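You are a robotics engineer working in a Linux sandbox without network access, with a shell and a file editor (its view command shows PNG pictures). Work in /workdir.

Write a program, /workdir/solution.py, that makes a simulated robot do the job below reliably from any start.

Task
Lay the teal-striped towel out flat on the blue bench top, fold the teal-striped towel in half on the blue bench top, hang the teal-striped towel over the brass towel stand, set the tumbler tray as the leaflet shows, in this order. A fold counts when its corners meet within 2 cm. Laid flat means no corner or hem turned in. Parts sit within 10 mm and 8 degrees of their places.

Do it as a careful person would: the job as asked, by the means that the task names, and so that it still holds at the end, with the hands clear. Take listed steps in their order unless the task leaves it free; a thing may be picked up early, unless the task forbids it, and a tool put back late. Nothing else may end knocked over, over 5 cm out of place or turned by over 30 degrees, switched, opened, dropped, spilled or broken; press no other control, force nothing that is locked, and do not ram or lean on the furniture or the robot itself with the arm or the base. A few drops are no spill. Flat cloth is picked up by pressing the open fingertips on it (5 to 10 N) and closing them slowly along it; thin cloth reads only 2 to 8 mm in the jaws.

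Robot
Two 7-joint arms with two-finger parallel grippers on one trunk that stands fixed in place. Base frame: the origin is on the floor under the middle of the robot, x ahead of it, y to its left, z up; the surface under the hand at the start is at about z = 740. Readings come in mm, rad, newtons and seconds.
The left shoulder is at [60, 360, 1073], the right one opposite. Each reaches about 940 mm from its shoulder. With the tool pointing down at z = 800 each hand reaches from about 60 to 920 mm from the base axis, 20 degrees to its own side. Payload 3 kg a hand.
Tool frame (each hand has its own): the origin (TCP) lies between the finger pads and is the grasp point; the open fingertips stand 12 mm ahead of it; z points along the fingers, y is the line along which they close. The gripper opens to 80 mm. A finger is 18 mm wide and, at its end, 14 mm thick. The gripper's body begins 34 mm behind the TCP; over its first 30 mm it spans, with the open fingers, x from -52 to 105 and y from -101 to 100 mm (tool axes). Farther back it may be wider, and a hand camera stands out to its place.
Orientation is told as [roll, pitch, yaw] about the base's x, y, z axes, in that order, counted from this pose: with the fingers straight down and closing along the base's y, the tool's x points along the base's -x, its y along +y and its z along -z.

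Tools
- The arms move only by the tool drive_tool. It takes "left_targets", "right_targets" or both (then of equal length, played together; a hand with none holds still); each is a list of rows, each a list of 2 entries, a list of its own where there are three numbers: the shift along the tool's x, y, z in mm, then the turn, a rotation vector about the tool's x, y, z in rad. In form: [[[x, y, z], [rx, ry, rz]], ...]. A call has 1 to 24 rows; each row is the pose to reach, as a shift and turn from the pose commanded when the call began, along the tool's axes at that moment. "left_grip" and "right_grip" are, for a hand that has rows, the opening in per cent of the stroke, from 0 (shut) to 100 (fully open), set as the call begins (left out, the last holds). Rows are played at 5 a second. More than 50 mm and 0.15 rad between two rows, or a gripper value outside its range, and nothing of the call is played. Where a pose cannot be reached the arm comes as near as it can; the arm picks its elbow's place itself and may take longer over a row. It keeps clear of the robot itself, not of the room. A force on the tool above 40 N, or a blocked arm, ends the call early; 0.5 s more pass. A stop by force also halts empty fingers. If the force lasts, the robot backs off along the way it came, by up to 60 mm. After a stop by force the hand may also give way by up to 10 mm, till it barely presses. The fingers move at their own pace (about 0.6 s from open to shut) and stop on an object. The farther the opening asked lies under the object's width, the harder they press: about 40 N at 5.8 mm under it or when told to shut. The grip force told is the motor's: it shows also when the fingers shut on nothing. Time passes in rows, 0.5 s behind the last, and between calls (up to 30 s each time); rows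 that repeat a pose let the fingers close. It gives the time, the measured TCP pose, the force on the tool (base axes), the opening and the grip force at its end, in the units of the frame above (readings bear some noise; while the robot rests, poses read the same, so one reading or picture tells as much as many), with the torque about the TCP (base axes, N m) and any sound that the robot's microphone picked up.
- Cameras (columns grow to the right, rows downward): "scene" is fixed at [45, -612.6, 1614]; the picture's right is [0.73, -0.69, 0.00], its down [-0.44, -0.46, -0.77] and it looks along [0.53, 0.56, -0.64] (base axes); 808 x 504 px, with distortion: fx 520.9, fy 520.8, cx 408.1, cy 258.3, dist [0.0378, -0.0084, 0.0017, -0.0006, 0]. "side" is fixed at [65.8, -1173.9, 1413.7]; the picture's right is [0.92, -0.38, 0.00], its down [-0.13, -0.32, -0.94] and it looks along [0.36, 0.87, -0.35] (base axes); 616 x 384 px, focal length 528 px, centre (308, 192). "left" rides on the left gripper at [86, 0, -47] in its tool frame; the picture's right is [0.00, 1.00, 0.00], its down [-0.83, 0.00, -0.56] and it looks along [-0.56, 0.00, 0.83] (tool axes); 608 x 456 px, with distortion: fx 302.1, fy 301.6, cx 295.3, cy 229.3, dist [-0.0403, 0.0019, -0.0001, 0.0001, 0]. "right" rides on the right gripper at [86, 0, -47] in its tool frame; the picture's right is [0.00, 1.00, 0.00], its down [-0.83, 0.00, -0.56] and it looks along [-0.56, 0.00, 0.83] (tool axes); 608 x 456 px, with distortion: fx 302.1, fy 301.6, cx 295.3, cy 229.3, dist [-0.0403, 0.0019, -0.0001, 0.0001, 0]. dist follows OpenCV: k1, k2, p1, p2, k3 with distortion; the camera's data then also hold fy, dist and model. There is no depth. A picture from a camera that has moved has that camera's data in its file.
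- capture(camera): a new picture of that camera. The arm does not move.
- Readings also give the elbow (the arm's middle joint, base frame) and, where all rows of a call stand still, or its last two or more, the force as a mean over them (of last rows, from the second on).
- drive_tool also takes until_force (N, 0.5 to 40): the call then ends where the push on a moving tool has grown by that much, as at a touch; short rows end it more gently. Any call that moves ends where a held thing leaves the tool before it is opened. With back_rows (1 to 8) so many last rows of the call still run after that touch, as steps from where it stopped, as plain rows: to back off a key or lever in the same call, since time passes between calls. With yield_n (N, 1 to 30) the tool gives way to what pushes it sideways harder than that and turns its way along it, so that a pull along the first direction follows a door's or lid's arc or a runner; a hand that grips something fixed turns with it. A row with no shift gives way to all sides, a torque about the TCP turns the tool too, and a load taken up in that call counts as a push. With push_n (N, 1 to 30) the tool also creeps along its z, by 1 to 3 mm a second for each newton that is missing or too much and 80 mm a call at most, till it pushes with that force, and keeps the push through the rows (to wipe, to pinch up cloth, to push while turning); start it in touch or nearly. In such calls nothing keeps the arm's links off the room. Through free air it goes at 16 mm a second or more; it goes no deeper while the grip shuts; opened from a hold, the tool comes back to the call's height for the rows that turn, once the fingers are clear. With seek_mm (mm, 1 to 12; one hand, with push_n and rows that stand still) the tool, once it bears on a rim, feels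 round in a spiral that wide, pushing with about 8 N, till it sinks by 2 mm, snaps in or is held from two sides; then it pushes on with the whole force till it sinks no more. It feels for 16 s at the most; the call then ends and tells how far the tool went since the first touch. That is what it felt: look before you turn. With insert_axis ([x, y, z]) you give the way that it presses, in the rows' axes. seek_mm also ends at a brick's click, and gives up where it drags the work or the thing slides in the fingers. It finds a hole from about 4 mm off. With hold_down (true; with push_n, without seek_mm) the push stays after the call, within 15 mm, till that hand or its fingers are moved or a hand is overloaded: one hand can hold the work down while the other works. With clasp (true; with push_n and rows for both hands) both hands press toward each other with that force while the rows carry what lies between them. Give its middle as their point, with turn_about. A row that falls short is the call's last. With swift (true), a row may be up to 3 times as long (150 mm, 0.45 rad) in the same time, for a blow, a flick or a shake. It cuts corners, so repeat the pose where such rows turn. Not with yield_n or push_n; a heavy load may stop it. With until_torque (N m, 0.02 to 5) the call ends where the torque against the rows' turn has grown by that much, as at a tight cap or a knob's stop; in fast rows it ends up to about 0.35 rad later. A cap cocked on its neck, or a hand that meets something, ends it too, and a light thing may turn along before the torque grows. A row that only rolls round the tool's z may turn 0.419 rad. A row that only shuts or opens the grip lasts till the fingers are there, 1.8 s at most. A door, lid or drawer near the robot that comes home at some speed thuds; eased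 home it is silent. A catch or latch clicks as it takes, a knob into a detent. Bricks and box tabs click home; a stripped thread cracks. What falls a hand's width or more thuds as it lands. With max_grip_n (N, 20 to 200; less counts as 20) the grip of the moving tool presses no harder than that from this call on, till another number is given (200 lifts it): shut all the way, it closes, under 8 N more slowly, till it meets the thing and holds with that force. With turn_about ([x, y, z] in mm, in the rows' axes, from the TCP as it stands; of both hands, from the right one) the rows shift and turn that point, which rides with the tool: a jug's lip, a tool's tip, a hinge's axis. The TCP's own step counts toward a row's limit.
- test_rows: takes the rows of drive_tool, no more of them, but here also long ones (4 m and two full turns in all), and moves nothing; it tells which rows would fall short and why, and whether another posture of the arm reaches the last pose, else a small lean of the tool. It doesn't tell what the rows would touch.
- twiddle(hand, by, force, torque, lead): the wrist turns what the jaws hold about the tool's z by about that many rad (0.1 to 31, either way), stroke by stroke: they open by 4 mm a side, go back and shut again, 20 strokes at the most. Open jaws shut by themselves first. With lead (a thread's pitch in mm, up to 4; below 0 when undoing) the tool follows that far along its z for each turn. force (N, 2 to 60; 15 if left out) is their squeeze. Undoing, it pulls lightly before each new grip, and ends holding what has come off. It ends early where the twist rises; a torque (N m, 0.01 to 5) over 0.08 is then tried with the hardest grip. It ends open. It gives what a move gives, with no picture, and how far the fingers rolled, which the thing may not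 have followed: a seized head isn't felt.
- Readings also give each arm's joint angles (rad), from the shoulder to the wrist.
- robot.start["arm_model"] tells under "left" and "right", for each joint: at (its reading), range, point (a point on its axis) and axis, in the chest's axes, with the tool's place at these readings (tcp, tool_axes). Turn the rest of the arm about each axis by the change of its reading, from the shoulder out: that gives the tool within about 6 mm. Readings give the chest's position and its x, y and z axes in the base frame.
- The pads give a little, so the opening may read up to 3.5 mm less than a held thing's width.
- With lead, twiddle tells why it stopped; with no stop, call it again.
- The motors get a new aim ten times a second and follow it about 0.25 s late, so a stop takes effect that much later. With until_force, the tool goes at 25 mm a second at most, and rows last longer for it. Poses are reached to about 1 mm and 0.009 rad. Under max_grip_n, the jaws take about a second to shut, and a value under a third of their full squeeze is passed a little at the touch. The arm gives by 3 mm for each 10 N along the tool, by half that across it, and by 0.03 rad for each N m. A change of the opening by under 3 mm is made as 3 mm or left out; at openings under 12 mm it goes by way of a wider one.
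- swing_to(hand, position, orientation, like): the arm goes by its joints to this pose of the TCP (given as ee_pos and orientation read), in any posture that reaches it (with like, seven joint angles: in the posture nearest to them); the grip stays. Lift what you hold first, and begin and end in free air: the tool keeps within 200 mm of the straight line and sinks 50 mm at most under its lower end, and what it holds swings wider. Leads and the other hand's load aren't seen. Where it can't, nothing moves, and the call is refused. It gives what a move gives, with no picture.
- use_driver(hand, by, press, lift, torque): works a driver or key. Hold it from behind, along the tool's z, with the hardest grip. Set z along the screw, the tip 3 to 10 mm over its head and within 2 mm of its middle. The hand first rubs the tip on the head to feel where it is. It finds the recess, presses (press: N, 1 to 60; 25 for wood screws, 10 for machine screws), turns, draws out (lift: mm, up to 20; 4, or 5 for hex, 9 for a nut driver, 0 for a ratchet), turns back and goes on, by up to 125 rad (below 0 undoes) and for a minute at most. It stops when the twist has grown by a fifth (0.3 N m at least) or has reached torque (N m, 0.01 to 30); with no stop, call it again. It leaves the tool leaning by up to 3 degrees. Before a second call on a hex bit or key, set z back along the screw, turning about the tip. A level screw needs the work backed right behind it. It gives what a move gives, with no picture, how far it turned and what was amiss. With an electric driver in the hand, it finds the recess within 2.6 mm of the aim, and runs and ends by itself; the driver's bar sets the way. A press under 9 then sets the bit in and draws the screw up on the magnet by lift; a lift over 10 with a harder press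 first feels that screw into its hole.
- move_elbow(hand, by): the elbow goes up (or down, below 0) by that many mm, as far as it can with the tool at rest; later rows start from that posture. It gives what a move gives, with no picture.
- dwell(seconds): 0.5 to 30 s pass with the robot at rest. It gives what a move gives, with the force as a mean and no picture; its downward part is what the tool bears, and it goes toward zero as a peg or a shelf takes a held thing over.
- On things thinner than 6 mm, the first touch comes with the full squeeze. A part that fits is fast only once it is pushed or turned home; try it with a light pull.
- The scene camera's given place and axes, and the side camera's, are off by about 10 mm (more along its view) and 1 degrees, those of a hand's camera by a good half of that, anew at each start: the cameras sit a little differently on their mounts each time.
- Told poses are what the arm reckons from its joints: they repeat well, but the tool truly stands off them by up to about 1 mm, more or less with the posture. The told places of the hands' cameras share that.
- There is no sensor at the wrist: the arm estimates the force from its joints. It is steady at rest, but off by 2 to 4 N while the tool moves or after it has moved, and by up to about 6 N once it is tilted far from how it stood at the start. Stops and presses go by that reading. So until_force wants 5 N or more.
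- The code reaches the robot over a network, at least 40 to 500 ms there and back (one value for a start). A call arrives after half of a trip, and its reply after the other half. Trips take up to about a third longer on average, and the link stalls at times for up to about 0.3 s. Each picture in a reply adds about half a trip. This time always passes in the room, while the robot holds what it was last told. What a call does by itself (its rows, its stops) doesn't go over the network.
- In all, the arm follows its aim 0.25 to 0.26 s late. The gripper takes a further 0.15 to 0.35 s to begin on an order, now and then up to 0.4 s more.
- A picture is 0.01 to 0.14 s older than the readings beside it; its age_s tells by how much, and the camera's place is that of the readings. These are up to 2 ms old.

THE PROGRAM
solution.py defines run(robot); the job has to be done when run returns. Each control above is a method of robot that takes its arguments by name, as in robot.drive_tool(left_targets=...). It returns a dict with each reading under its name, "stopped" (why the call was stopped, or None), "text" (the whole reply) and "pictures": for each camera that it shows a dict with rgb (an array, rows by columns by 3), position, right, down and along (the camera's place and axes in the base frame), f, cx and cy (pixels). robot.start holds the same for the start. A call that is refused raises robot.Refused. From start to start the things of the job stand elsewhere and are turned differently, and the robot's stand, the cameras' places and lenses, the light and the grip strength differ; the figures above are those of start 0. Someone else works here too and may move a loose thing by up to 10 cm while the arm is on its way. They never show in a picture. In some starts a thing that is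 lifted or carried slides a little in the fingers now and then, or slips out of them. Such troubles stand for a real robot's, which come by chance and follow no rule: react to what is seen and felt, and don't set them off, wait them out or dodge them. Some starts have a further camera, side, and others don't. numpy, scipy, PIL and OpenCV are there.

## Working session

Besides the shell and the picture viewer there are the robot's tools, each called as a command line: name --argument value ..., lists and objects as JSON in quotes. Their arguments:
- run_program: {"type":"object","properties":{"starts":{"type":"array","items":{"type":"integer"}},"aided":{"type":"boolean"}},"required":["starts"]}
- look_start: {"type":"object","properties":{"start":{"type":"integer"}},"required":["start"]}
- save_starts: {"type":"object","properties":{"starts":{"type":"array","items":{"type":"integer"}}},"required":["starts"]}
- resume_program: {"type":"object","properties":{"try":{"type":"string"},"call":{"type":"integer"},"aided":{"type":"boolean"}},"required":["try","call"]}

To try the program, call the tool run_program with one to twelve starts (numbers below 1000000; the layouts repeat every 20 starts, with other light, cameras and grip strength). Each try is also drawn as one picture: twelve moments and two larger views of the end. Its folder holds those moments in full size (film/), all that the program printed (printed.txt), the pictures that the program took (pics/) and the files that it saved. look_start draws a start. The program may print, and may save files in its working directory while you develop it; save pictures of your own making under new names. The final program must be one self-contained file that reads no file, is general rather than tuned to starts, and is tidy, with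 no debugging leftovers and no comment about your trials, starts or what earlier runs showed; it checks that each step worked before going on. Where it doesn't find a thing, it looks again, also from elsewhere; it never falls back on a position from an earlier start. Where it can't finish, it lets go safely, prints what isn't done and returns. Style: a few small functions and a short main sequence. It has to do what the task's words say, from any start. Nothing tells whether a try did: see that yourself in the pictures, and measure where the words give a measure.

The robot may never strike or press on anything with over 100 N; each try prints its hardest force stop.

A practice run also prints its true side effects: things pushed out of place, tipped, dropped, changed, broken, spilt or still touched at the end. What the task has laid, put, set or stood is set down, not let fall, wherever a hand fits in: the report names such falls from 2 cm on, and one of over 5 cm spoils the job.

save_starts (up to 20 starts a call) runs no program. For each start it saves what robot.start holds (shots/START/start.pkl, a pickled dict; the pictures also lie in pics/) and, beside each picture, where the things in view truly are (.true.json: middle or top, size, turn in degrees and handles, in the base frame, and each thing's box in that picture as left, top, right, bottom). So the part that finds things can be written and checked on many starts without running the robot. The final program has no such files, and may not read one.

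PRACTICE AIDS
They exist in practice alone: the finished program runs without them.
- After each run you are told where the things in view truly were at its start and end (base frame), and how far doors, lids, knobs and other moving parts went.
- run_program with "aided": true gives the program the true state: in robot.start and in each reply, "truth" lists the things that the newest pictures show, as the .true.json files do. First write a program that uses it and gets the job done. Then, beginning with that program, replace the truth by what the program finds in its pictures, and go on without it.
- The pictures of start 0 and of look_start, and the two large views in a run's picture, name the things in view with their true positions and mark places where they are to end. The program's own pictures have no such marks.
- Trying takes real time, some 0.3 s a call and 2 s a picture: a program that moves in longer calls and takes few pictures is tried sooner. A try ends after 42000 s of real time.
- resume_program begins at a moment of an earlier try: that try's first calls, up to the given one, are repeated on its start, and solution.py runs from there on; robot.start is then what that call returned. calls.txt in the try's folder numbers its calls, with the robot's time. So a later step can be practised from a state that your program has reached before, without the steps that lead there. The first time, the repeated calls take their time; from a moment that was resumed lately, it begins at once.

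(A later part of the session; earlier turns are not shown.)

```bash
cd /workdir && cat src/p1.py src/p2.py src/p3.py
```

```text
"""Lay a towel flat, fold it, hang it over its stand, then set the tumbler tray.

Lengths are in mm and angles in degrees, in the base frame. A hand's pose is
[x, y, z, roll, pitch, yaw]; the place of a thing on the bench is [x, y, yaw].
"""
import itertools
from collections import namedtuple
from contextlib import suppress

import cv2
import numpy as np
from scipy.optimize import least_squares
from scipy.spatial.transform import Rotation

HANDS = ("left", "right")
SIDE, OTHER = {"left": 1, "right": -1}, {"left": "right", "right": "left"}
SHOULDER = {"left": np.array([60, 360, 1073]), "right": np.array([60, -360, 1073])}
MID_YAW = {"left": -65, "right": 65}       # middle of each wrist's travel
CAMERA = np.array([86, 0, -47])            # hand camera in the tool frame
CAMERA_TILT = 34                           # between its view and the fingers

BENCH = 740
CLOTH = BENCH + 4
TOWEL_LENGTH, TOWEL_WIDTH = 480, 298
INSET = 20                                 # a corner is pinched this far inside both edges
CREASE_INSET = 42                          # the folded towel is pinched this far from its crease
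RAIL, RAIL_LENGTH = BENCH + 213, 360
LEAFLET_SLOPE, LEAFLET_HEIGHT = np.tan(np.radians(30)), 262
TRAY_FLOOR, RING_OFFSET = BENCH + 6, 47    # the rings lie this far from the tray's middle
MAT_RADIUS, MAT_TOP = 38, TRAY_FLOOR + 6
MAT_CENTRE, SLOTS = BENCH + 44, (22, -22)  # where the mats stand in their rack
GLASS_HEIGHT = 85


class Setback(Exception):
    """A step did not come out as it should."""


class OutOfReach(Setback):
    """An arm cannot get where it is needed."""


# ------------------------------------------------------------------ geometry

def unit(yaw):
    return np.array([np.cos(np.radians(yaw)), np.sin(np.radians(yaw))])


def bearing(vector):
    return np.degrees(np.arctan2(vector[1], vector[0]))


def wrap(angle, middle=0, period=360):
    return (angle - middle + period / 2) % period - period / 2 + middle


def ramp(value, low, high):
    return np.clip((value - low) / (high - low), 0, 1)


def lattice(*ticks):
    return np.array(list(itertools.product(*ticks)), float)


def rod(start, end, count):
    return np.linspace(start, end, count)


def ring(radius, z, angles=range(0, 360, 20)):
    return np.array([[*(radius * unit(angle)), z] for angle in angles])


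def put(points, places):
    """Points of a thing's own frame in the base frame, for one place or many."""
    x, y, yaw = np.moveaxis(np.asarray(places, float)[..., None], -2, 0)
    u, v, z = np.asarray(points, float).T
    cos, sin = np.cos(np.radians(yaw)), np.sin(np.radians(yaw))
    return np.stack(np.broadcast_arrays(x + u * cos - v * sin, y + u * sin + v * cos, z), -1)


def axes_of(pose):
    turn = Rotation.from_euler("xyz", np.asarray(pose)[..., 3:], degrees=True)
    return turn.as_matrix() @ np.diag([-1, 1, -1])


def hand_pose(xy, z, yaw, pitch=0, roll=0):
    return np.array([xy[0], xy[1], z, roll, pitch, yaw], float)


def shifted(pose, dx=0, dy=0, dz=0):
    return np.add(pose, [dx, dy, dz, 0, 0, 0])


def backed_off(pose, distance):
    return shifted(pose, *(-distance * axes_of(pose)[:, 2]))


def viewpoint(xy, distance, yaw=0, tilt=5, aside=0):
    """The hand's pose from which its camera sees a spot of the bench, `tilt` off the vertical
    and `aside` off the picture's middle, away from the fingers."""
    pose = hand_pose(xy, BENCH, yaw, CAMERA_TILT - aside - tilt)
    ahead, across = unit(CAMERA_TILT - aside)
    return shifted(pose, *(-axes_of(pose) @ (CAMERA + distance * np.array([-across, 0, ahead]))))


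# ------------------------------------------------------------------ pictures

class View:
    """A hand camera's picture, with the correction of that camera's mount."""

    def __init__(self, picture, mount=np.zeros(6)):
        told = np.column_stack([picture[key] for key in ("right", "down", "along")])
        self.origin = picture["position"] + told @ mount[3:]
        self.axes = told @ Rotation.from_rotvec(mount[:3]).as_matrix()
        self.lens = np.array([[picture["f"], 0, picture["cx"]],
                              [0, picture.get("fy", picture["f"]), picture["cy"]], [0, 0, 1]])
        self.dist = np.array(picture.get("dist", np.zeros(5)), float)
        self.rgb = np.asarray(picture["rgb"])
        self.maps = {}

    def pixels(self, points):
        x, y, z = np.moveaxis((points - self.origin) @ self.axes, -1, 0)
        x, y = x / np.maximum(z, 1), y / np.maximum(z, 1)
        r2 = np.minimum(x * x + y * y, 3)
        gain = 1 + self.dist[0] * r2 + self.dist[1] * r2 * r2
        return np.stack([x * gain, y * gain], -1) * np.diag(self.lens)[:2] + self.lens[:2, 2]

    def rays(self, pixels):
        """Unit directions in the camera's own axes."""
        flat = cv2.undistortPoints(pixels.reshape(-1, 1, 2), self.lens, self.dist)[:, 0]
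        rays = np.column_stack([flat, np.ones(len(flat))])
        return rays / np.linalg.norm(rays, axis=1, keepdims=True)

    def read(self, image, points):
        """The image's values where the points appear; NaN outside the picture."""
        pixels = self.pixels(points).astype(np.float32).reshape(-1, 2)
        rows = np.resize(pixels, (len(pixels) // 1000 + 1, 1000, 2))
        values = cv2.remap(image, rows, None, cv2.INTER_LINEAR, borderValue=(np.nan,) * 3)
        return values.reshape(-1, *image.shape[2:])[:len(pixels)].reshape(
            points.shape[:-1] + image.shape[2:])

    def logs(self):
        return np.log(cv2.GaussianBlur(self.rgb.astype(np.float32), (0, 0), 0.7) + 2)

    def classify(self, tint, pose, opening):
        """Rate each pixel from 0 to 1 for each material, by its colour against the bench's."""
        logs = self.logs()
        red, blue = (logs[..., c] - logs[..., 1] - tint[c] for c in (0, 2))
        bench = ramp(np.hypot(red, blue), 0.09, 0.04)
        light = logs[..., 1] - np.median(logs[..., 1][bench >= min(1, bench.max())])
        white = ramp(light + 1.5 * np.clip(red - blue, 0, 0.2), 0.35, 0.55) * ramp(blue, -0.35, -0.25)
        teal = ramp(red - 0.8 * blue, -0.05, -0.25) * ramp(logs[..., 0], np.log(245), np.log(215))
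        darker = cv2.morphologyEx(logs[..., 0], cv2.MORPH_BLACKHAT, np.ones((41, 41)))
        warm = ramp(red, 0.12, 0.22) * ramp(blue, -0.25, -0.4)
        maps = {"bench": bench * ramp(light, 0.5, 0.35), "teal": teal, "warm": warm,
                "stripe": ramp(red - 0.8 * blue, 0.12, -0.05) * ramp(darker, 0.03, 0.15),
                "striped": cv2.dilate(teal, np.ones((21, 21))),
                "cloth": np.minimum(white + teal, 1),
                "mat": warm * ramp(blue, -0.65, -0.95),
                "brass": warm * ramp(red, 0.45, 0.35),
                "green": ramp(blue, -0.08, -0.2) * ramp(red, 0.04, -0.04) * (1 - teal),
                "brown": ramp(red, 0.15, 0.35) * ramp(red + blue, -0.12, 0.02),
                "tray": ramp(red, 0.03, 0.07) * ramp(red - blue, 0.45, 0.35) * ramp(light, 0.3, 0.1)}
        hidden = np.zeros(light.shape, np.float32)
        for side in (1, -1):
            finger = [[x, side * (opening / 2 + y), z] for x in (-12, 12)
                      for y, z in ((-4, 14), (17, 14), (-4, -12), (17, -4), (8, -34), (46, -34))]
            outline = self.pixels(pose[:3] + finger @ axes_of(pose).T).astype(np.int32)
            cv2.fillConvexPoly(hidden, cv2.convexHull(outline), np.nan)
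        self.maps = {name: (cv2.GaussianBlur(image, (0, 0), 0.7) + hidden).astype(np.float32)
                     for name, image in maps.items()}
        return self


def bench_tint(views):
    """Log colour of the bench against its green: the bluest wide area in one camera's pictures."""
    spots = lattice(range(250, 900, 10), range(-600, 500, 10), [BENCH])
    colours = np.concatenate([view.read(view.logs(), spots) for view in views])
    colours = (colours - colours[:, 1:2])[~np.isnan(colours[:, 0])]
    blueness = colours[:, 2] - colours[:, 0]
    return np.median(colours[abs(blueness - np.percentile(blueness, 85)) < 0.06], axis=0)


def match_features(views):
    """Features seen in two views: the two views' numbers and the ray in each."""
    found = []
    for view in views:
        grey = cv2.cvtColor(view.rgb, cv2.COLOR_RGB2GRAY)
        keys, looks = cv2.SIFT_create(1200, contrastThreshold=0.015).detectAndCompute(grey, None)
        found.append((view.rays(cv2.KeyPoint_convert(keys) - 0.25), looks))
    pairs = [(i, j, found[i][0][best.queryIdx], found[j][0][best.trainIdx])
             for i, j in itertools.combinations(range(len(views)), 2)
             for best, second in cv2.BFMatcher().knnMatch(found[i][1], found[j][1], k=2)
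             if best.distance < 0.8 * second.distance]
    return [np.array(column) for column in zip(*pairs)]


def calibrate(shots):
    """The mounts that make the matched rays of (hand, picture) shots meet, and where they meet."""
    first, second, ray_a, ray_b = match_features([View(picture) for _, picture in shots])
    spread = np.tile(np.repeat([0.01, 7], 3), 2)

    def meet(guess):
        mounts = dict(zip(HANDS, (guess * spread).reshape(2, 6)))
        views = [View(picture, mounts[hand]) for hand, picture in shots]
        axes, origins = np.array([v.axes for v in views]), np.array([v.origin for v in views])
        a, b = np.einsum("nij,nj->ni", axes[first], ray_a), np.einsum("nij,nj->ni", axes[second], ray_b)
        base, normal = origins[second] - origins[first], np.cross(a, b)
        size = np.linalg.norm(normal, axis=1)
        s, t = ((np.cross(base, ray) * normal).sum(1) / size ** 2 for ray in (b, a))
        miss = views[0].lens[0, 0] * (base * normal).sum(1) / size / np.hypot(s, t)
        sound = (size > 0.1) & (np.minimum(s, t) > 200) & (np.minimum(s, t) < 1600)
        return miss, sound, origins[first] + a * s[:, None], mounts

    guess = np.zeros(12)
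    for gate, scale in ((15, 3), (4, 0.5), (1.5, 0.5)):
        miss, sound = meet(guess)[:2]
        keep = sound & (abs(miss) < gate)
        guess = least_squares(lambda g: np.r_[meet(g)[0][keep] / scale, g], guess, loss="soft_l1").x
    points, mounts = meet(guess)[2:]
    return mounts, points[keep]


# ------------------------------------------------------------ finding things

# A model has a landmark, which must show its material, and cues: each is a material,
# points of the thing that show it and points beside the thing that do not.
Model = namedtuple("Model", "material landmark cues")
Match = namedtuple("Match", "place score")


def glass_radius(from_mouth):
    return np.interp(from_mouth, [0, GLASS_HEIGHT], [29.5, 23.7])


def glass_points(margin=0):
    return np.concatenate([ring(glass_radius(z) + margin, BENCH + z) for z in (2, 42, 84)])


def glass_model(colour):
    return Model(colour, [0, 0, BENCH + 42], [(colour, glass_points(-3), None)])


def outline_cue(colour, silhouette):
    return colour, np.r_[silhouette(-2), silhouette(-6)], np.r_[silhouette(2), silhouette(6)]


def standing_model(colour, z):
    """The outline of a glass that stands mouth down at a height, seen along its x."""
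    def silhouette(margin):
        sides = [ring(glass_radius(up) + margin, z + up, (-90, 90)) for up in range(25, 80, 10)]
        return np.concatenate([ring(glass_radius(85) + margin, z + 85, range(-90, 91, 10)), *sides])
    return Model(colour, [0, 0, z + 85], [outline_cue(colour, silhouette)])


def lying_model(colour):
    """The outline of a glass that lies with its mouth toward its x, seen from above."""
    def silhouette(margin):
        sides = [[GLASS_HEIGHT / 2 - up, side * (glass_radius(up) + margin), BENCH + glass_radius(up)]
                 for up in range(5, 85, 5) for side in (1, -1)]
        ends = lattice(np.array([1, -1]) * (GLASS_HEIGHT / 2 + 2 * margin), range(-18, 19, 6), [BENCH + 27])
        return np.r_[sides, ends]
    return Model(colour, [0, 0, BENCH + 27], [outline_cue(colour, silhouette)])


def mat_arcs(slots, *radii):
    return np.array([[r * c, slot, MAT_CENTRE + r * s] for slot in slots for r in radii
                     for c, s in map(unit, range(0, 181, 18))]).reshape(-1, 3)


def rack_model(slots):
    return Model("warm", [0, 0, BENCH + 20], [("mat", mat_arcs(slots, 27, 31, 35), mat_arcs(slots, 39, 43))])


def rim_model():
    """A standing mat, seen edge on."""
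    return Model("mat", [0, 0, MAT_CENTRE + 36], [("mat", mat_arcs((-2, 0, 2), 36), mat_arcs((-7, -5, 5, 7), 36))])


def mat_model(z):
    return Model("mat", [0, 0, z], [("mat", np.r_[ring(31, z), ring(35, z)], np.r_[ring(39, z), ring(43, z)])])


def outline(half_x, half_y, z, count=10):
    corners = [[half_x * i, half_y * j, z] for i, j in ((1, 1), (-1, 1), (-1, -1), (1, -1), (1, 1))]
    return np.concatenate([rod(a, b, count) for a, b in zip(corners, corners[1:])])


def tray_model():
    def rims(z, *margins):
        return np.concatenate([outline(100 + m, 53 + m, z) for m in margins])
    return Model("tray", [0, 0, TRAY_FLOOR], [("tray", rims(BENCH + 7, -2, -8), rims(BENCH + 4, 3, 9))])


def stand_points(count):
    ends = [[-RAIL_LENGTH / 2, 0, RAIL], [RAIL_LENGTH / 2, 0, RAIL]]
    return np.concatenate([rod(*ends, count)] + [rod(end, [*end[:2], BENCH + 5], count) for end in ends])


def stand_model():
    skin = np.concatenate([stand_points(10) + offset for offset in 4 * np.r_[np.eye(3), -np.eye(3)]])
    return Model("brass", [0, 0, RAIL], [("brass", skin, None)])


def patch(side, along, across=(3, 9, 16), z=CLOTH):
    """Points of the towel, given from a corner along its long edge and across, in the frame
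    of that corner's pinch point: x runs in along the long edge, the hem toward y * side."""
    return (lattice(along, across, [z]) - [INSET, INSET, 0]) * [1, side, 1]


def stripe_cue(side, across):
    return "stripe", patch(side, (19, 22, 42, 63, 73), across), patch(side, (5, 11, 29, 35, 51), across)


def edge_cues(side, size=1, z=CLOTH):
    along, across = size * np.array([6, 14, 24, 34, 46]), size * np.array([4, 9, 14])
    return [("cloth", patch(side, (4, 9), across, z), patch(side, (-4, -9), across, z)),
            ("cloth", patch(side, along, (3, 7), z), patch(side, along, (-3, -7), z))]


def corner_model(side, size=1):
    """A corner that lies flat."""
    stripes = stripe_cue(side, size * np.array([3, 9, 16]))
    return Model("teal", patch(side, [68], [10])[0], edge_cues(side, size) + [stripes])


def tip_model(side):
    """A corner that sticks out of a heap, however bent; a pleat has more cloth beside it."""
    free = "cloth", patch(side, (6, 20, 34), (3, 7)), patch(side, (-8, 6, 20, 34), (-14, -22, -32))
    striped = "striped", patch(side, (22, 42, 60), [6]), None
    return Model("striped", patch(side, [55], [8])[0], edge_cues(side) + [free, striped])


def end_model():
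    """Any end that sticks out of a heap, against its x."""
    beside = np.r_[ring(30, CLOTH, range(60, 301, 20)), ring(42, CLOTH, range(120, 241, 20))]
    return Model("striped", [20, 0, CLOTH], [("cloth", lattice((-16, -8, 4, 20), (-3, 3), [CLOTH]), beside)])
< truncated lines 338-412 >
...  depth = points[:, :2] @ unit(yaw) - (points[:, 2] - BENCH) * LEAFLET_SLOPE
        near = abs(depth[:, None] - depth[::5]) < 4
        on = near[:, near.sum(0).argmax()]
        if on.sum() > best.sum():
            best, facing, distance = on, yaw, np.median(depth[on])
    if best.sum() < 30:
        raise Setback("the leaflet was not found")
    low, high = np.percentile(points[best, :2] @ unit(facing + 90), [1, 99])
    middle = distance * unit(facing) + (low + high) / 2 * unit(facing + 90)
    return np.array([*middle, facing]), (high - low) / 2 + 30


# ------------------------------------------------------------------ the robot

def hand_boxes(opening):
    """Boxes in the tool frame round the fingers, their links, body, camera, handle and wrist."""
    half = opening / 2
    return np.array([[[-10, -half - 15, -10], [10, half + 15, 12]],
                     [[-12, -half - 35, -34], [12, half + 35, -10]],
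                     [[-52, -101, -110], [35, 101, -34]],
                     [[35, -22, -72], [108, 22, -30]],
                     [[-92, -25, -150], [0, 25, -100]],
                     [[-60, -60, -270], [60, 60, -110]]])


PARKED = {hand: hand_pose([420, 450 * SIDE[hand]], BENCH + 380, MID_YAW[hand] / 2) for hand in HANDS}
EASY_POSTURE = [0, -0.3, 0, 2.2, 0, 1.4, 0]
LOAD = np.array([[-34, -34, -72], [34, 34, 22]])      # round a mat or glass in the fingers


def box_distance(points, low, high):
    """From each point to a box; below zero inside it."""
    beyond = np.maximum(low - points, points - high)
    return np.linalg.norm(np.maximum(beyond, 0), axis=-1) + np.minimum(beyond.max(-1), 0)


def between(waypoints, step=45, turn=7.5):
    """Poses that lead through the waypoints, for one hand or for both, in small enough steps."""
    poses = []
    for start, end in zip(waypoints, waypoints[1:]):
        change = (end - start).reshape(-1, 6)
        count = max(np.linalg.norm(change[:, :3], axis=1).max() / step, abs(change[:, 3:]).sum(1).max() / turn)
        poses.extend(np.linspace(start, end, int(np.ceil(count)) + 1)[1:])
    return np.array(poses or waypoints[-1:])


def rows_from(start, poses):
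    axes = axes_of(start)
    turns = Rotation.from_matrix(axes.T @ axes_of(poses)).as_rotvec()
    return np.stack([(poses[:, :3] - start[:3]) @ axes, turns], 1).tolist()


class Cell:
    """The robot, with what it has found out about its cameras and the bench."""

    def __init__(self, robot):
        self.robot, self.state = robot, dict(robot.start)
        self.mounts, self.tints = {}, {}
        self.shapes = {name: thing.shape for name, thing in THINGS.items()}
        self.shapes["mat"] = ring(MAT_RADIUS, BENCH + 6)
        self.places, self.bodies = {}, {}
        self.front, self.towel, self.lower_corners = None, None, None
        self.load, self.taken_at, self.pinching = None, None, set()
        self.setbacks, self.touch_ups, self.lifts = 0, 0, []

    def pose(self, hand):
        roll, pitch, yaw = np.degrees(self.state[hand + "_orientation"])
        return np.array([*self.state[hand + "_ee_pos"], roll, pitch, wrap(yaw, MID_YAW[hand])])

    def poses(self, names=HANDS):
        return np.array([self.pose(hand) for hand in names])

    def width(self, hand):
        return self.state[hand + "_width"]

    def picture(self, hand):
        return self.robot.capture(camera=hand)["pictures"][hand]

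    def look(self, hand):
        view = View(self.picture(hand), self.mounts[hand])
        return view.classify(self.tints[hand], self.pose(hand), self.width(hand))

    def note(self, name, place):
        self.places[name], self.bodies[name] = place, put(self.shapes[name], place)

    def obstacles(self, without=()):
        return np.concatenate([body for name, body in self.bodies.items() if name not in without])

    def clearance(self, hand, poses, opening, without=()):
        """The least room that the hand and its load have at any of these poses, both from the
        things on the bench and from the pose where the elbow is fully bent."""
        points, boxes, least = self.obstacles(without), hand_boxes(opening), 60
        for pose in np.reshape(poses, (-1, 6)):
            axes = axes_of(pose)
            flange = pose[:3] - 207 * axes[:, 2]
            inward = np.cross(axes[:, 2], np.cross(SHOULDER[hand] - flange, axes[:, 2]))
            wrist = flange + 88 * inward / np.linalg.norm(inward)
            near = points[np.linalg.norm(points - pose[:3], axis=1) < 340] - pose[:3]
            least = min(least, np.linalg.norm(points - wrist, axis=1).min() - 85,
                        (np.linalg.norm(SHOULDER[hand] - wrist) - 195) / 2,
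                        box_distance((near @ axes)[:, None], boxes[:, 0], boxes[:, 1]).min(initial=least))
            if self.load and hand == "right":
                least = box_distance(near, *LOAD).min(initial=least)
        return least

    def reaches(self, paths):
        """Whether the hands can follow these waypoints from where they are."""
        poses = between([self.poses(paths), *np.stack(list(paths.values()), 1)], step=1000, turn=100)
        return "short" not in self.robot.test_rows(**self.rows(paths, poses))["text"]

    def rows(self, names, poses):
        return {hand + "_targets": rows_from(self.pose(hand), poses[:, i]) for i, hand in enumerate(names)}

    def move(self, paths, opening=None, step=45, hold=0, **options):
        """Lead hands through their waypoints, {hand: poses}; tells whether a touch ended it."""
        poses = between([self.poses(paths), *np.stack(list(paths.values()), 1)], step)
        poses = np.concatenate([poses, poses[-1:].repeat(hold, 0)])
        if opening is not None:
            options.update({hand + "_grip": opening / 0.8 for hand in paths})
        for part in np.array_split(poses, -(-len(poses) // 22)):
            catch_up = between([self.poses(paths), part[0]], 48, 8)
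            if len(catch_up) > 3:
                break
            self.state.update(self.robot.drive_tool(**self.rows(paths, np.r_[catch_up, part[1:]]), **options))
            if self.state["stopped"] and "as was asked" in self.state["stopped"]:
                return True
            if self.state["stopped"]:
                raise Setback(self.state["stopped"])
        missed = np.linalg.norm((self.poses(paths) - poses[-1])[:, :3], axis=1).max()
        if missed > 10 and "push_n" not in options:
            raise OutOfReach("an arm did not reach its pose")
        return False

    def grip(self, hand, opening, hold=2, **options):
        self.move({hand: [self.pose(hand)]}, opening, hold=hold, **options)

    def route(self, hand, poses):
        """The lowest clear way to the first of these poses from which the arm can follow the rest."""
        start, goal = self.pose(hand), poses[0]

        def via(pose, height, out=0):
            radial = pose[:2] - SHOULDER[hand][:2]
            outward = max(out - np.linalg.norm(radial), 0) * unit(bearing(radial))
            return shifted(pose, *outward, max(height - pose[2], 0))
        middle = (start + goal) / 2
        routes = [[via(start, height, out), via(middle, height, 1.1 * out), via(goal, height, out), goal]
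                  for height in (0, BENCH + 180, BENCH + 260, BENCH + 340) for out in (0, 360)]
        opening = self.width(hand)
        ends = max(self.clearance(hand, [start, goal], opening) - 2, -5)
        rooms = np.array([self.clearance(hand, between([start, *route], 25), opening) for route in routes])
        order = np.argsort(-np.minimum(rooms, min(25, ends)), kind="stable")
        return next((routes[i] for i in order[rooms[order] >= min(5, ends)][:3]
                     if self.reaches({hand: routes[i] + list(poses[1:])})), None)

    def swing(self, hand, pose):
        """Go to a pose by the joints, into the arm's easy posture."""
        with suppress(self.robot.Refused):
            self.state.update(self.robot.swing_to(hand=hand, position=pose[:3].tolist(), like=EASY_POSTURE,
                                                  orientation=np.radians(pose[3:]).tolist()))

    def raise_elbow(self, hand):
        """Bring back an elbow that has swung out sideways, with the hand at rest."""
        elbow, tool = (self.state[hand + part] - SHOULDER[hand] for part in ("_elbow", "_ee_pos"))
        if abs(elbow[:2] @ unit(bearing(tool) + 90)) > 110:
            with suppress(self.robot.Refused):
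                self.state.update(self.robot.move_elbow(hand=hand, by=300))

    def relax(self, hand):
        """Untwist the upper arm of a free hand."""
        if abs(self.state[hand + "_joint angles"][2]) > 0.7:
            self.swing(hand, self.pose(hand))

    def unwind(self, hand):
        """Raise the hand, if need be by a swing, and park the arm in its easy posture."""
        pose = self.pose(hand)
        height = max(pose[2], BENCH + 340)
        with suppress(Setback):
            self.move({hand: [shifted(pose, dz=height - pose[2])]})
        if BENCH + 90 < self.pose(hand)[2] < BENCH + 200:
            self.swing(hand, hand_pose(pose, height, pose[5]))
        if self.pose(hand)[2] > BENCH + 200:
            self.swing(hand, PARKED[hand])

    def go(self, hand, ways, opening, what, without=(), enough=15):
        """Of several lists of waypoints, take the first that has room and is in reach, and travel
        to its beginning. If the arm's posture is in the way, unwind it and try once more."""
        routes = {}

        def usable(way):
            routes[hand] = self.route(hand, way)
            return routes[hand]
        for last in (False, True):
            try:
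                way = choose(ways, lambda way: self.clearance(hand, between(way, 25), opening, without),
                             usable, what, enough)
                self.move({hand: routes[hand]}, None if self.load and hand == "right" else opening)
                return way
            except OutOfReach:
                if last:
                    raise
                self.unwind(hand)

    def park(self, hand):
        self.go(hand, [[PARKED[hand]]], 80, "park")
        self.relax(hand)


def choose(options, room, usable, what, enough=15, least=3):
    """The first usable option with enough room; failing that, the usable one with the most."""
    tight = []
    for option in options:
        space = room(option)
        if space >= enough and usable(option):
            return option
        if least <= space < enough:
            tight.append((-space, len(tight), option))
    for _, _, option in sorted(tight):
        if usable(option):
            return option
    raise OutOfReach("there is no room to " + what)


# ------------------------------------------------------------------ the survey

def stand_shape():
    feet = [ring(26, BENCH + 5) + [x, 0, 0] for x in (-RAIL_LENGTH / 2, RAIL_LENGTH / 2)]
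    return np.concatenate([stand_points(24) + offset for offset in 9 * np.r_[np.eye(3), -np.eye(3)]] + feet)


def leaflet_shape(half_width):
    across, up = lattice(np.linspace(-half_width, half_width, 30), np.linspace(0, LEAFLET_HEIGHT, 18)).T
    return np.column_stack([up * LEAFLET_SLOPE, across, BENCH + up])


def rack_shape(slots):
    return np.concatenate([outline(40, 36, BENCH + 40), mat_arcs(slots, MAT_RADIUS)])


Thing = namedtuple("Thing", "model yaws shape")
THINGS = {"stand": Thing(stand_model(), range(-15, 16, 3), stand_shape()),
          "tray": Thing(tray_model(), range(0, 180, 10), outline(100, 53, BENCH + 9, 20)),
          "rack": Thing(rack_model(SLOTS), range(-90, 90, 10), rack_shape(SLOTS)),
          "green": Thing(glass_model("green"), (0,), glass_points()),
          "brown": Thing(glass_model("brown"), (0,), glass_points())}

SURVEY = [{"left": [viewpoint([520, 150], 560)], "right": [viewpoint([570, -300], 560)]},
          {"left": [viewpoint([600, 330], 520, 35, 25)], "right": [viewpoint([600, -380], 500, -35, 25)]},
          {"left": [viewpoint([620, 40], 480, -60, 32)], "right": [viewpoint([620, -200], 480, 60, 32)]}]


def bench_spots(cell):
    """Spots of the bench that are not behind the leaflet."""
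    spots = lattice(np.arange(cell.front, cell.front + 520, 4), np.arange(-720, 620, 4))
    leaflet = cell.places["leaflet"]
    depth, across = ((spots - leaflet[:2]) @ unit(leaflet[2] + turn) for turn in (0, 90))
    return spots[(depth < 0) | (abs(across) > 220)]


def survey(cell):
    """Look over the bench, calibrate the hand cameras on it and find every thing but the towel."""
    shots = []
    aside = 40 * min(cell.setbacks, 1) * unit(100 * cell.setbacks)
    for paths in [None] + SURVEY:
        if paths:
            cell.move({hand: shifted(paths[hand], *aside) for hand in HANDS}, 80, hold=1)
        shots += [(hand, cell.picture(hand), cell.pose(hand)) for hand in HANDS]
    cell.mounts, points = calibrate([shot[:2] for shot in shots])
    cell.tints = {hand: bench_tint([View(picture) for _, picture, _ in shots[i::2]])
                  for i, hand in enumerate(HANDS)}
    views = [View(picture, cell.mounts[hand]).classify(cell.tints[hand], pose, 80)
             for hand, picture, pose in shots]
    cell.front = find_front(views[2:4])
    leaflet, half_width = find_leaflet(points, cell.front)
    cell.shapes["leaflet"] = leaflet_shape(half_width)
    cell.note("leaflet", leaflet)
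    for name, thing in THINGS.items():
        match = search(views, thing.model, bench_spots(cell), thing.yaws)[0]
        if match.score < 0.3:
            raise Setback("the %s was not found" % name)
        cell.note(name, match.place)
    cell.towel = free_middle(cell)
    return True


def free_middle(cell):
    """The middle of the free part of the bench, beside the stand."""
    return np.array([max(cell.front + 130, 380), cell.places["stand"][1] - 310, 0])


def recheck(cell, view):
    """Follow up loose things that a view shows to have been moved."""
    for name in ("tray", "rack", "green", "brown"):
        thing, place = THINGS[name], cell.places[name]
        if score([view], thing.model.cues, place) < 0.3:
            match = search([view], thing.model, around(place, 120, 4), thing.yaws)[0]
            if match.score > 0.55:
                cell.note(name, match.place)


def overview(cell, xy, distance=470):
    """The left camera's view of a spot from above, with the right arm and the fingers out of its way."""
    cell.park("right")
    ways = [[viewpoint(xy, distance - less, yaw, tilt, 10)]
            for less in (0, 60) for yaw in (0, -30) for tilt in np.roll((15, 22, 8), cell.setbacks)]
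    cell.go("left", ways, 0, "look at the towel")
    cell.relax("left")
    view = cell.look("left")
    recheck(cell, view)
    return view


def peek(cell, hand, xy):
    """A hand camera's close view of a spot, from that hand's side."""
    ways = [[viewpoint(xy, distance, -SIDE[hand] * yaw, 24)] for distance in (300, 380) for yaw in (75, 45, 105, 15)]
    cell.go(hand, ways, 0, "look at the towel")
    return cell.look(hand)
```

```bash
cd /workdir && sed -n 335,421p src/p1.py; cat src/p6.py src/p7.py
```

```text
    """Any end that sticks out of a heap, against its x."""
    beside = np.r_[ring(30, CLOTH, range(60, 301, 20)), ring(42, CLOTH, range(120, 241, 20))]
    return Model("striped", [20, 0, CLOTH], [("cloth", lattice((-16, -8, 4, 20), (-3, 3), [CLOTH]), beside)])


def crease_model(side):
    """An end of the fold's crease; it is pinched farther in than a corner, to catch both layers."""
    deeper = np.array([CREASE_INSET - INSET, -4 * side, 0])
    cues = [(material, on - deeper, off - deeper) for material, on, off in edge_cues(side, 2.2, CLOTH + 6)]
    return Model("cloth", [0, 0, CLOTH + 8], cues)


def shown(views, material, points):
    """How much each point looks like a material, as a mean over the views that see it."""
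    values = np.array([view.read(view.maps[material], points) for view in views])
    seen = ~np.isnan(values)
    return np.where(seen, values, 0).sum(0) / np.maximum(seen.sum(0), min(len(views), 2))


def score(views, cues, places):
    """From 0 to 1; every cue has to fit for a high score."""
    def level(material, points):
        return 0 if points is None else shown(views, material, put(points, places)).mean(-1)
    contrasts = [level(material, on) - level(material, off) for material, on, off in cues]
    return (np.mean(contrasts, axis=0) + np.min(contrasts, axis=0)) / 2


def refine(views, cues, place, turn):
    steps = lattice((0, -1, 1), (0, -1, 1), (0, -1, 1)) * [3, 3, turn]
    for shrink in 0.85 ** np.arange(16):
        trials = place + steps * shrink
        scores = score(views, cues, trials)
        place = trials[scores.argmax()]
    return Match(place, scores.max())


def search(views, model, spots, yaws=(0,), count=1):
    """The best matches of a model whose landmark is at one of the spots, best first."""
    there = shown(views, model.material, np.column_stack([spots, np.full(len(spots), model.landmark[2])]))
    spots = spots[np.argsort(-there)[:min((there > 0.4).sum(), 2500)]]
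    if not len(spots):
        return [Match(np.zeros(3), 0)]
    places = [np.column_stack([spots - put([model.landmark], [0, 0, yaw])[0, :2], np.full(len(spots), yaw)])
              for yaw in yaws]
    scores = np.concatenate([score(views, model.cues, part) for part in places])
    places, matches = np.concatenate(places), []
    for _ in range(count):
        place = places[scores.argmax()]
        matches.append(refine(views, model.cues, place, np.ptp(yaws) / len(yaws) / 2))
        scores[np.linalg.norm(places[:, :2] - place[:2], axis=1) < 50] = -1
    return sorted(matches, key=lambda match: -match.score)


def around(xy, span, step=3):
    ticks = np.arange(-span, span + 1, step)
    return lattice(ticks, ticks) + xy[:2]


def locate(views, model, guess, span, turn=0):
    """The best match within `span` and `turn` of a guessed place."""
    landmark = put([model.landmark], guess)[0]
    return search(views, model, around(landmark, span), guess[2] + np.linspace(-turn, turn, turn // 4 + 1))[0]


def find_front(views):
    """x of the bench's front edge."""
    xs = np.arange(120, 620, 2)
    spots = lattice(xs, range(-550, 400, 10), [BENCH]).reshape(len(xs), -1, 3)
    blue = np.median(shown(views, "bench", spots), axis=1)
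    return xs[np.argmax(blue > 0.3)]


def find_leaflet(points, front):
    """The middle of the leaflet's lower edge with the way it faces, and its half width."""
    points = points[(points[:, 0] > front + 280) & (abs(points[:, 2] - BENCH - 140) < 125)]
    best = np.zeros(len(points), bool)
    for yaw in np.arange(-40, 40, 0.5):
        depth = points[:, :2] @ unit(yaw) - (points[:, 2] - BENCH) * LEAFLET_SLOPE
        near = abs(depth[:, None] - depth[::5]) < 4
        on = near[:, near.sum(0).argmax()]
        if on.sum() > best.sum():
            best, facing, distance = on, yaw, np.median(depth[on])
    if best.sum() < 30:
        raise Setback("the leaflet was not found")
    low, high = np.percentile(points[best, :2] @ unit(facing + 90), [1, 99])
    middle = distance * unit(facing) + (low + high) / 2 * unit(facing + 90)
    return np.array([*middle, facing]), (high - low) / 2 + 30


# ------------------------------------------------------------ setting the tray

HOVER = BENCH + 180                        # the hand looks at a thing from this height
MAT_REACH, MAT_LEAN = 72, 43               # from the fingers to a held mat's lower edge; its lean
GLASS_GRIP = 63                            # the grip's distance from a glass's mouth
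YAWS = sorted(range(-60, 151, 15), key=lambda yaw: abs(yaw - 30))


def glance(cell, xy, distance, yaw):
    """The right camera's slanted view of a spot, if possible along a yaw."""
    ways = [[viewpoint(xy, distance + extra, other, 25, 10)]
            for extra in (0, 120) for other in sorted(YAWS, key=lambda other: abs(other - yaw))]
    cell.go("right", ways, 80, "look at the bench", enough=25)
    return cell.look("right")


def find(cell, name, models, span, taken=()):
    """Look for a thing from one side after another, until a look agrees with its noted place or
    with the look before, and note it anew. Gives the number of the model that fits, and the view."""
    spots, earlier = bench_spots(cell), [cell.places[name]] * len(models)
    spots = spots[np.linalg.norm(spots - cell.places[name][:2], axis=1) < span]
    for spot in taken:
        spots = spots[np.linalg.norm(spots - spot, axis=1) > MAT_RADIUS + 10]
    for look, yaw in enumerate(np.roll([30, 105, -45, 75], -cell.setbacks)):
        view = glance(cell, cell.places[name], 180 + span + 30 * look, yaw)
        matches = [search([view], model, spots, range(0, 360, 15))[0] for model in models]
        fits = [fit - np.linalg.norm(place[:2] - other[:2]) / 50 for (place, fit), other in zip(matches, earlier)]
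        if max(fits) > 0.48:
            cell.note(name, matches[np.argmax(fits)].place)
            return np.argmax(fits), view
        earlier = [match.place if match.score > 0.5 else other for match, other in zip(matches, earlier)]
    raise Setback("the %s was not found" % name)


def hover_over(cell, poses, opening, name):
    """Bring the hand over the first of the poses that it can go down to; gives that and the view."""
    ways = [[shifted(pose, dz=HOVER - pose[2]), pose] for pose in poses]
    return cell.go("right", ways, opening, "take the " + name, [name], 10)[-1], cell.look("right")


def pick_up(cell, name, pose, width, rise=50):
    cell.move({"right": [shifted(pose, dz=40)]})
    if cell.move({"right": [pose]}, step=4, until_force=8):
        cell.move({"right": [shifted(cell.pose("right"), dz=1.5)]})
    cell.grip("right", 0, max_grip_n=30)
    if abs(cell.width("right") - width) > 4:
        raise Setback("the fingers missed the " + name)
    cell.load, cell.taken_at = name, pose
    cell.bodies.pop(name, None)
    cell.move({"right": [shifted(pose, dz=rise)]}, step=20)


def set_down(cell, poses, opening):
    """Carry the load to the first of the poses that has room, and lower it until it touches."""
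    name = cell.load
    ways = [[shifted(pose, dz=45), pose] for pose in poses]
    pose = cell.go("right", ways, opening, "set the %s down" % name, ["tray"], 10)[-1]
    cell.move({"right": [shifted(pose, dz=20)]}, step=15)
    if not cell.move({"right": [shifted(pose, dz=-20)]}, step=4, until_force=5):
        raise Setback("the %s did not touch down" % name)
    cell.note(name, pose[[0, 1, 5]])
    cell.load = None


def open_and_rise(cell, opening, hand="right"):
    cell.grip(hand, opening)
    pose = backed_off(cell.pose(hand), 40)
    cell.move({hand: [pose, shifted(pose, dz=40)]}, step=20)


def ring_spot(cell, side):
    """The middle of the tray's left (1) or right (-1) ring."""
    tray = cell.places["tray"]
    return tray[:2] + side * RING_OFFSET * unit(wrap(tray[2], 90, 180))


def take_racked_mat(cell):
    """Take a mat out of the rack by its faces; tells whether it did, or found the rack moved."""
    height = MAT_CENTRE + MAT_REACH - MAT_RADIUS
    for slot in SLOTS:
        place = np.array([*put([[0, slot, 0]], cell.places["rack"])[0, :2], cell.places["rack"][2]])
        poses = [hand_pose(place, height, wrap(place[2], middle, 180)) for middle in (20, 130)]
        pose, view = hover_over(cell, poses, 24, "rack")
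        place, fit = locate([view], rim_model(), pose[[0, 1, 5]], 12, 8)
        if fit > 0.5:
            pick_up(cell, "mat", hand_pose(place, height, place[2]), 5, HOVER - height)
            return True
    with suppress(Setback):
        find(cell, "rack", [rack_model(SLOTS), rack_model(SLOTS[:1])], 150)
        return False
    cell.note("mat", cell.places["rack"])
    raise Setback("the rack shows no mat")


def lay_mat(cell, spot):
    """Stand the mat's edge in a ring, leaning, and let it sink flat on the opening fingers."""
    edges = [hand_pose(spot + MAT_RADIUS * unit(yaw + 90 * lean), TRAY_FLOOR + 2, yaw, 0, lean * MAT_LEAN)
             for yaw in YAWS for lean in (1, -1)]
    set_down(cell, [backed_off(edge, MAT_REACH) for edge in edges], 76)
    cell.move({"right": [shifted(cell.pose("right"), dz=1.5)]}, 40, hold=3)
    cell.grip("right", 76)
    cell.move({"right": [backed_off(cell.pose("right"), 24)]}, step=6)
    cell.move({"right": [shifted(cell.pose("right"), dz=60)]})


def move_fallen_mat(cell, spot, taken):
    """Take a mat that lies flat by its rim, and put it in a ring."""
    try:
        find(cell, "mat", [mat_model(BENCH + 6), mat_model(MAT_TOP + 3)], 250, taken)
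    except Setback:
        del cell.bodies["mat"]
        raise
    middle = cell.places["mat"][:2]
    try:
        pose, view = hover_over(cell, [hand_pose(middle, BENCH + 11, yaw) for yaw in YAWS], 80, "mat")
    except OutOfReach:
        others = cell.obstacles(["mat"])[:, :2]
        outward = sorted(map(unit, range(0, 360, 20)),
                         key=lambda way: -np.linalg.norm(others - middle - 50 * way, axis=1).min())
        return slide(cell, "right", [(middle + 24 * way, middle + 84 * way) for way in outward[:6]], 0, BENCH + 8)
    pose[:2] = max((locate([view], mat_model(z), cell.places["mat"], 15) for z in (BENCH + 6, MAT_TOP + 3)),
                   key=lambda match: match.score).place[:2]
    pick_up(cell, "mat", pose, 2 * MAT_RADIUS - 1)
    set_down(cell, [hand_pose(spot, MAT_TOP + 9, yaw) for yaw in YAWS], 80)
    open_and_rise(cell, 80)


def mat_step(cell, side, filled):
    """Tells whether a ring has its mat; if not, does the next thing toward that."""
    view = find(cell, "tray", [tray_model()], 120)[1]
    spot = ring_spot(cell, side)
    place, fit = locate([view], mat_model(MAT_TOP), np.array([*spot, 0]), 24)
    if fit > 0.45:
        cell.bodies.pop("mat", None)
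        cell.touch_ups += 1
        if np.linalg.norm(spot - place[:2]) < (4.5 if cell.touch_ups < 4 else 7):
            return True
        slide(cell, "right", [(place[:2], spot)], 0, MAT_TOP + 2)
    elif "mat" in cell.bodies:
        move_fallen_mat(cell, spot, [ring_spot(cell, other) for other in filled])
    elif take_racked_mat(cell):
        lay_mat(cell, spot)
    return False


def stand_up(cell, colour):
    """Pick up a glass that lies on its side and stand it mouth down on a free spot. If the hand
    has no room to lean as that takes, only lay the glass there."""
    def grip_pose(from_mouth, turn, pitch):
        spot = put([[GLASS_HEIGHT / 2 - from_mouth, 0, BENCH + glass_radius(from_mouth)]], cell.places[colour])[0]
        return hand_pose(spot, spot[2], wrap(cell.places[colour][2] + turn, MID_YAW["right"]), pitch)

    upright = {52: -42, -24: 70}           # the hand's pitch with the glass lying, and with it standing
    others = itertools.product((42, 63, 22, 75, 12), (180, 0), (0, 15, -15, 30, 45, 58))
    poses = [grip_pose(*grip) for grip in [(GLASS_GRIP, 180, 52), (GLASS_GRIP, 0, -24), *others]]
    pose = hover_over(cell, poses, 80, colour)[0]
    z, pitch = pose[[2, 4]]
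    pick_up(cell, colour, pose, 2 * (z - BENCH), 150 if pitch in upright else 60)
    if pitch in upright:
        z, pitch = BENCH + GLASS_GRIP, upright[pitch]
    free = lattice(cell.front + np.array([220, 140]), cell.places["tray"][1] + np.array([260, 340, 180]), YAWS[::2])
    set_down(cell, [hand_pose(place, z, place[2], pitch) for place in free], 80)
    open_and_rise(cell, 80)


def glass_step(cell, colour, side):
    """Tells whether a glass stands on its mat; if not, does the next thing toward that."""
    find(cell, "tray", [tray_model()], 120)
    models = [lying_model(colour), standing_model(colour, BENCH), standing_model(colour, MAT_TOP)]
    if find(cell, colour, models, 160)[0] == 0:
        return stand_up(cell, colour)
    spot = ring_spot(cell, side)
    floor = MAT_TOP if np.linalg.norm(cell.places[colour][:2] - spot) < 45 else BENCH
    pitch = np.interp(np.linalg.norm(spot - SHOULDER["right"][:2]), [215, 275], [30, 15])
    poses = [hand_pose(cell.places[colour], floor + GLASS_GRIP, yaw, pitch) for yaw in YAWS]
    pose, view = hover_over(cell, poses, 80, colour)
    place, fit = locate([view], standing_model(colour, floor), pose[[0, 1, 5]], 15, 16)
    if fit < 0.55:
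        raise Setback("the %s glass has been moved" % colour)
    if np.linalg.norm(place[:2] - spot) < 6:
        cell.note(colour, place)
        return True
    pick_up(cell, colour, hand_pose(place, pose[2], pose[5], pitch), 50)
    set_down(cell, [hand_pose(spot, MAT_TOP + GLASS_GRIP, yaw, pitch) for yaw in YAWS], 72)
    return open_and_rise(cell, 72)


# -------------------------------------------------------------------- the job

def put_back(cell):
    """After a setback: set down what the right hand still holds, if possible where it stood,
    or note where it fell."""
    if cell.width("right") > 2:
        with suppress(Setback):
            return set_down(cell, [cell.taken_at], 72)
    pose = cell.pose("right")
    cell.note(cell.load, pose[[0, 1, 5]])
    cell.load = None
    if cell.width("right") > 2:
        cell.move({"right": [shifted(pose, dz=BENCH - pose[2])]}, step=5, until_force=6)


def let_go(cell):
    with suppress(Setback):
        put_back(cell) if cell.load else lay_down(cell)
    for hand in HANDS:
        if cell.pose(hand)[2] < HOVER - 40 or hand in cell.pinching:
            with suppress(Setback):
                open_and_rise(cell, min(cell.width(hand) + 22, 80), hand)
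    cell.pinching.clear()


def persist(cell, step, *args, tries=10, setbacks=5):
    """Repeat a step until it tells that its work is done."""
    reason, most = "it kept coming out wrong", cell.setbacks + setbacks
    for _ in range(tries):
        try:
            if step(cell, *args):
                return
        except Setback as setback:
            FAILED(cell, setback)
            reason, cell.setbacks = setback, cell.setbacks + 1
            let_go(cell)
            if cell.setbacks >= most:
                break
    raise Setback(reason)


def towel_steps(cell):
    """If a later step spoils the towel's shape, all three begin anew."""
    cell.lower_corners = None
    persist(cell, flat_step, tries=20)
    CHECKPOINT(cell, "flat")
    persist(cell, fold_step, setbacks=3)
    CHECKPOINT(cell, "fold")
    persist(cell, hang_step, tries=3)
    CHECKPOINT(cell, "hang")
    return True


def set_tray(cell):
    """A mat in each ring, the green glass on the left one and the brown glass on the right."""
    for side, filled in ((-1, []), (1, [-1])):
        cell.touch_ups = 0
        persist(cell, mat_step, side, filled, tries=14, setbacks=7)
    cell.bodies["rack"] = put(rack_shape(()), cell.places["rack"])
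    with suppress(Setback):                # the brown glass may have to make room first
        persist(cell, glass_step, "green", 1)
    persist(cell, glass_step, "brown", -1)
    persist(cell, glass_step, "green", 1)


def run(robot):
    cell = Cell(robot)
    to_do = ["lay the towel flat, fold it and hang it", "set the tumbler tray"]
    try:
        persist(cell, survey)
        CHECKPOINT(cell, "survey")
        persist(cell, towel_steps, tries=5, setbacks=40)
        to_do.pop(0)
        cell.park("left")
        set_tray(cell)
        to_do.pop(0)
        if not hangs(cell):
            to_do.append("hang the towel")
            raise Setback("it has slid off the rail")
        print("The job is done.")
    except Setback as reason:
        let_go(cell)
        print("Not done: %s (%s)." % ("; ".join(to_do), reason))
```

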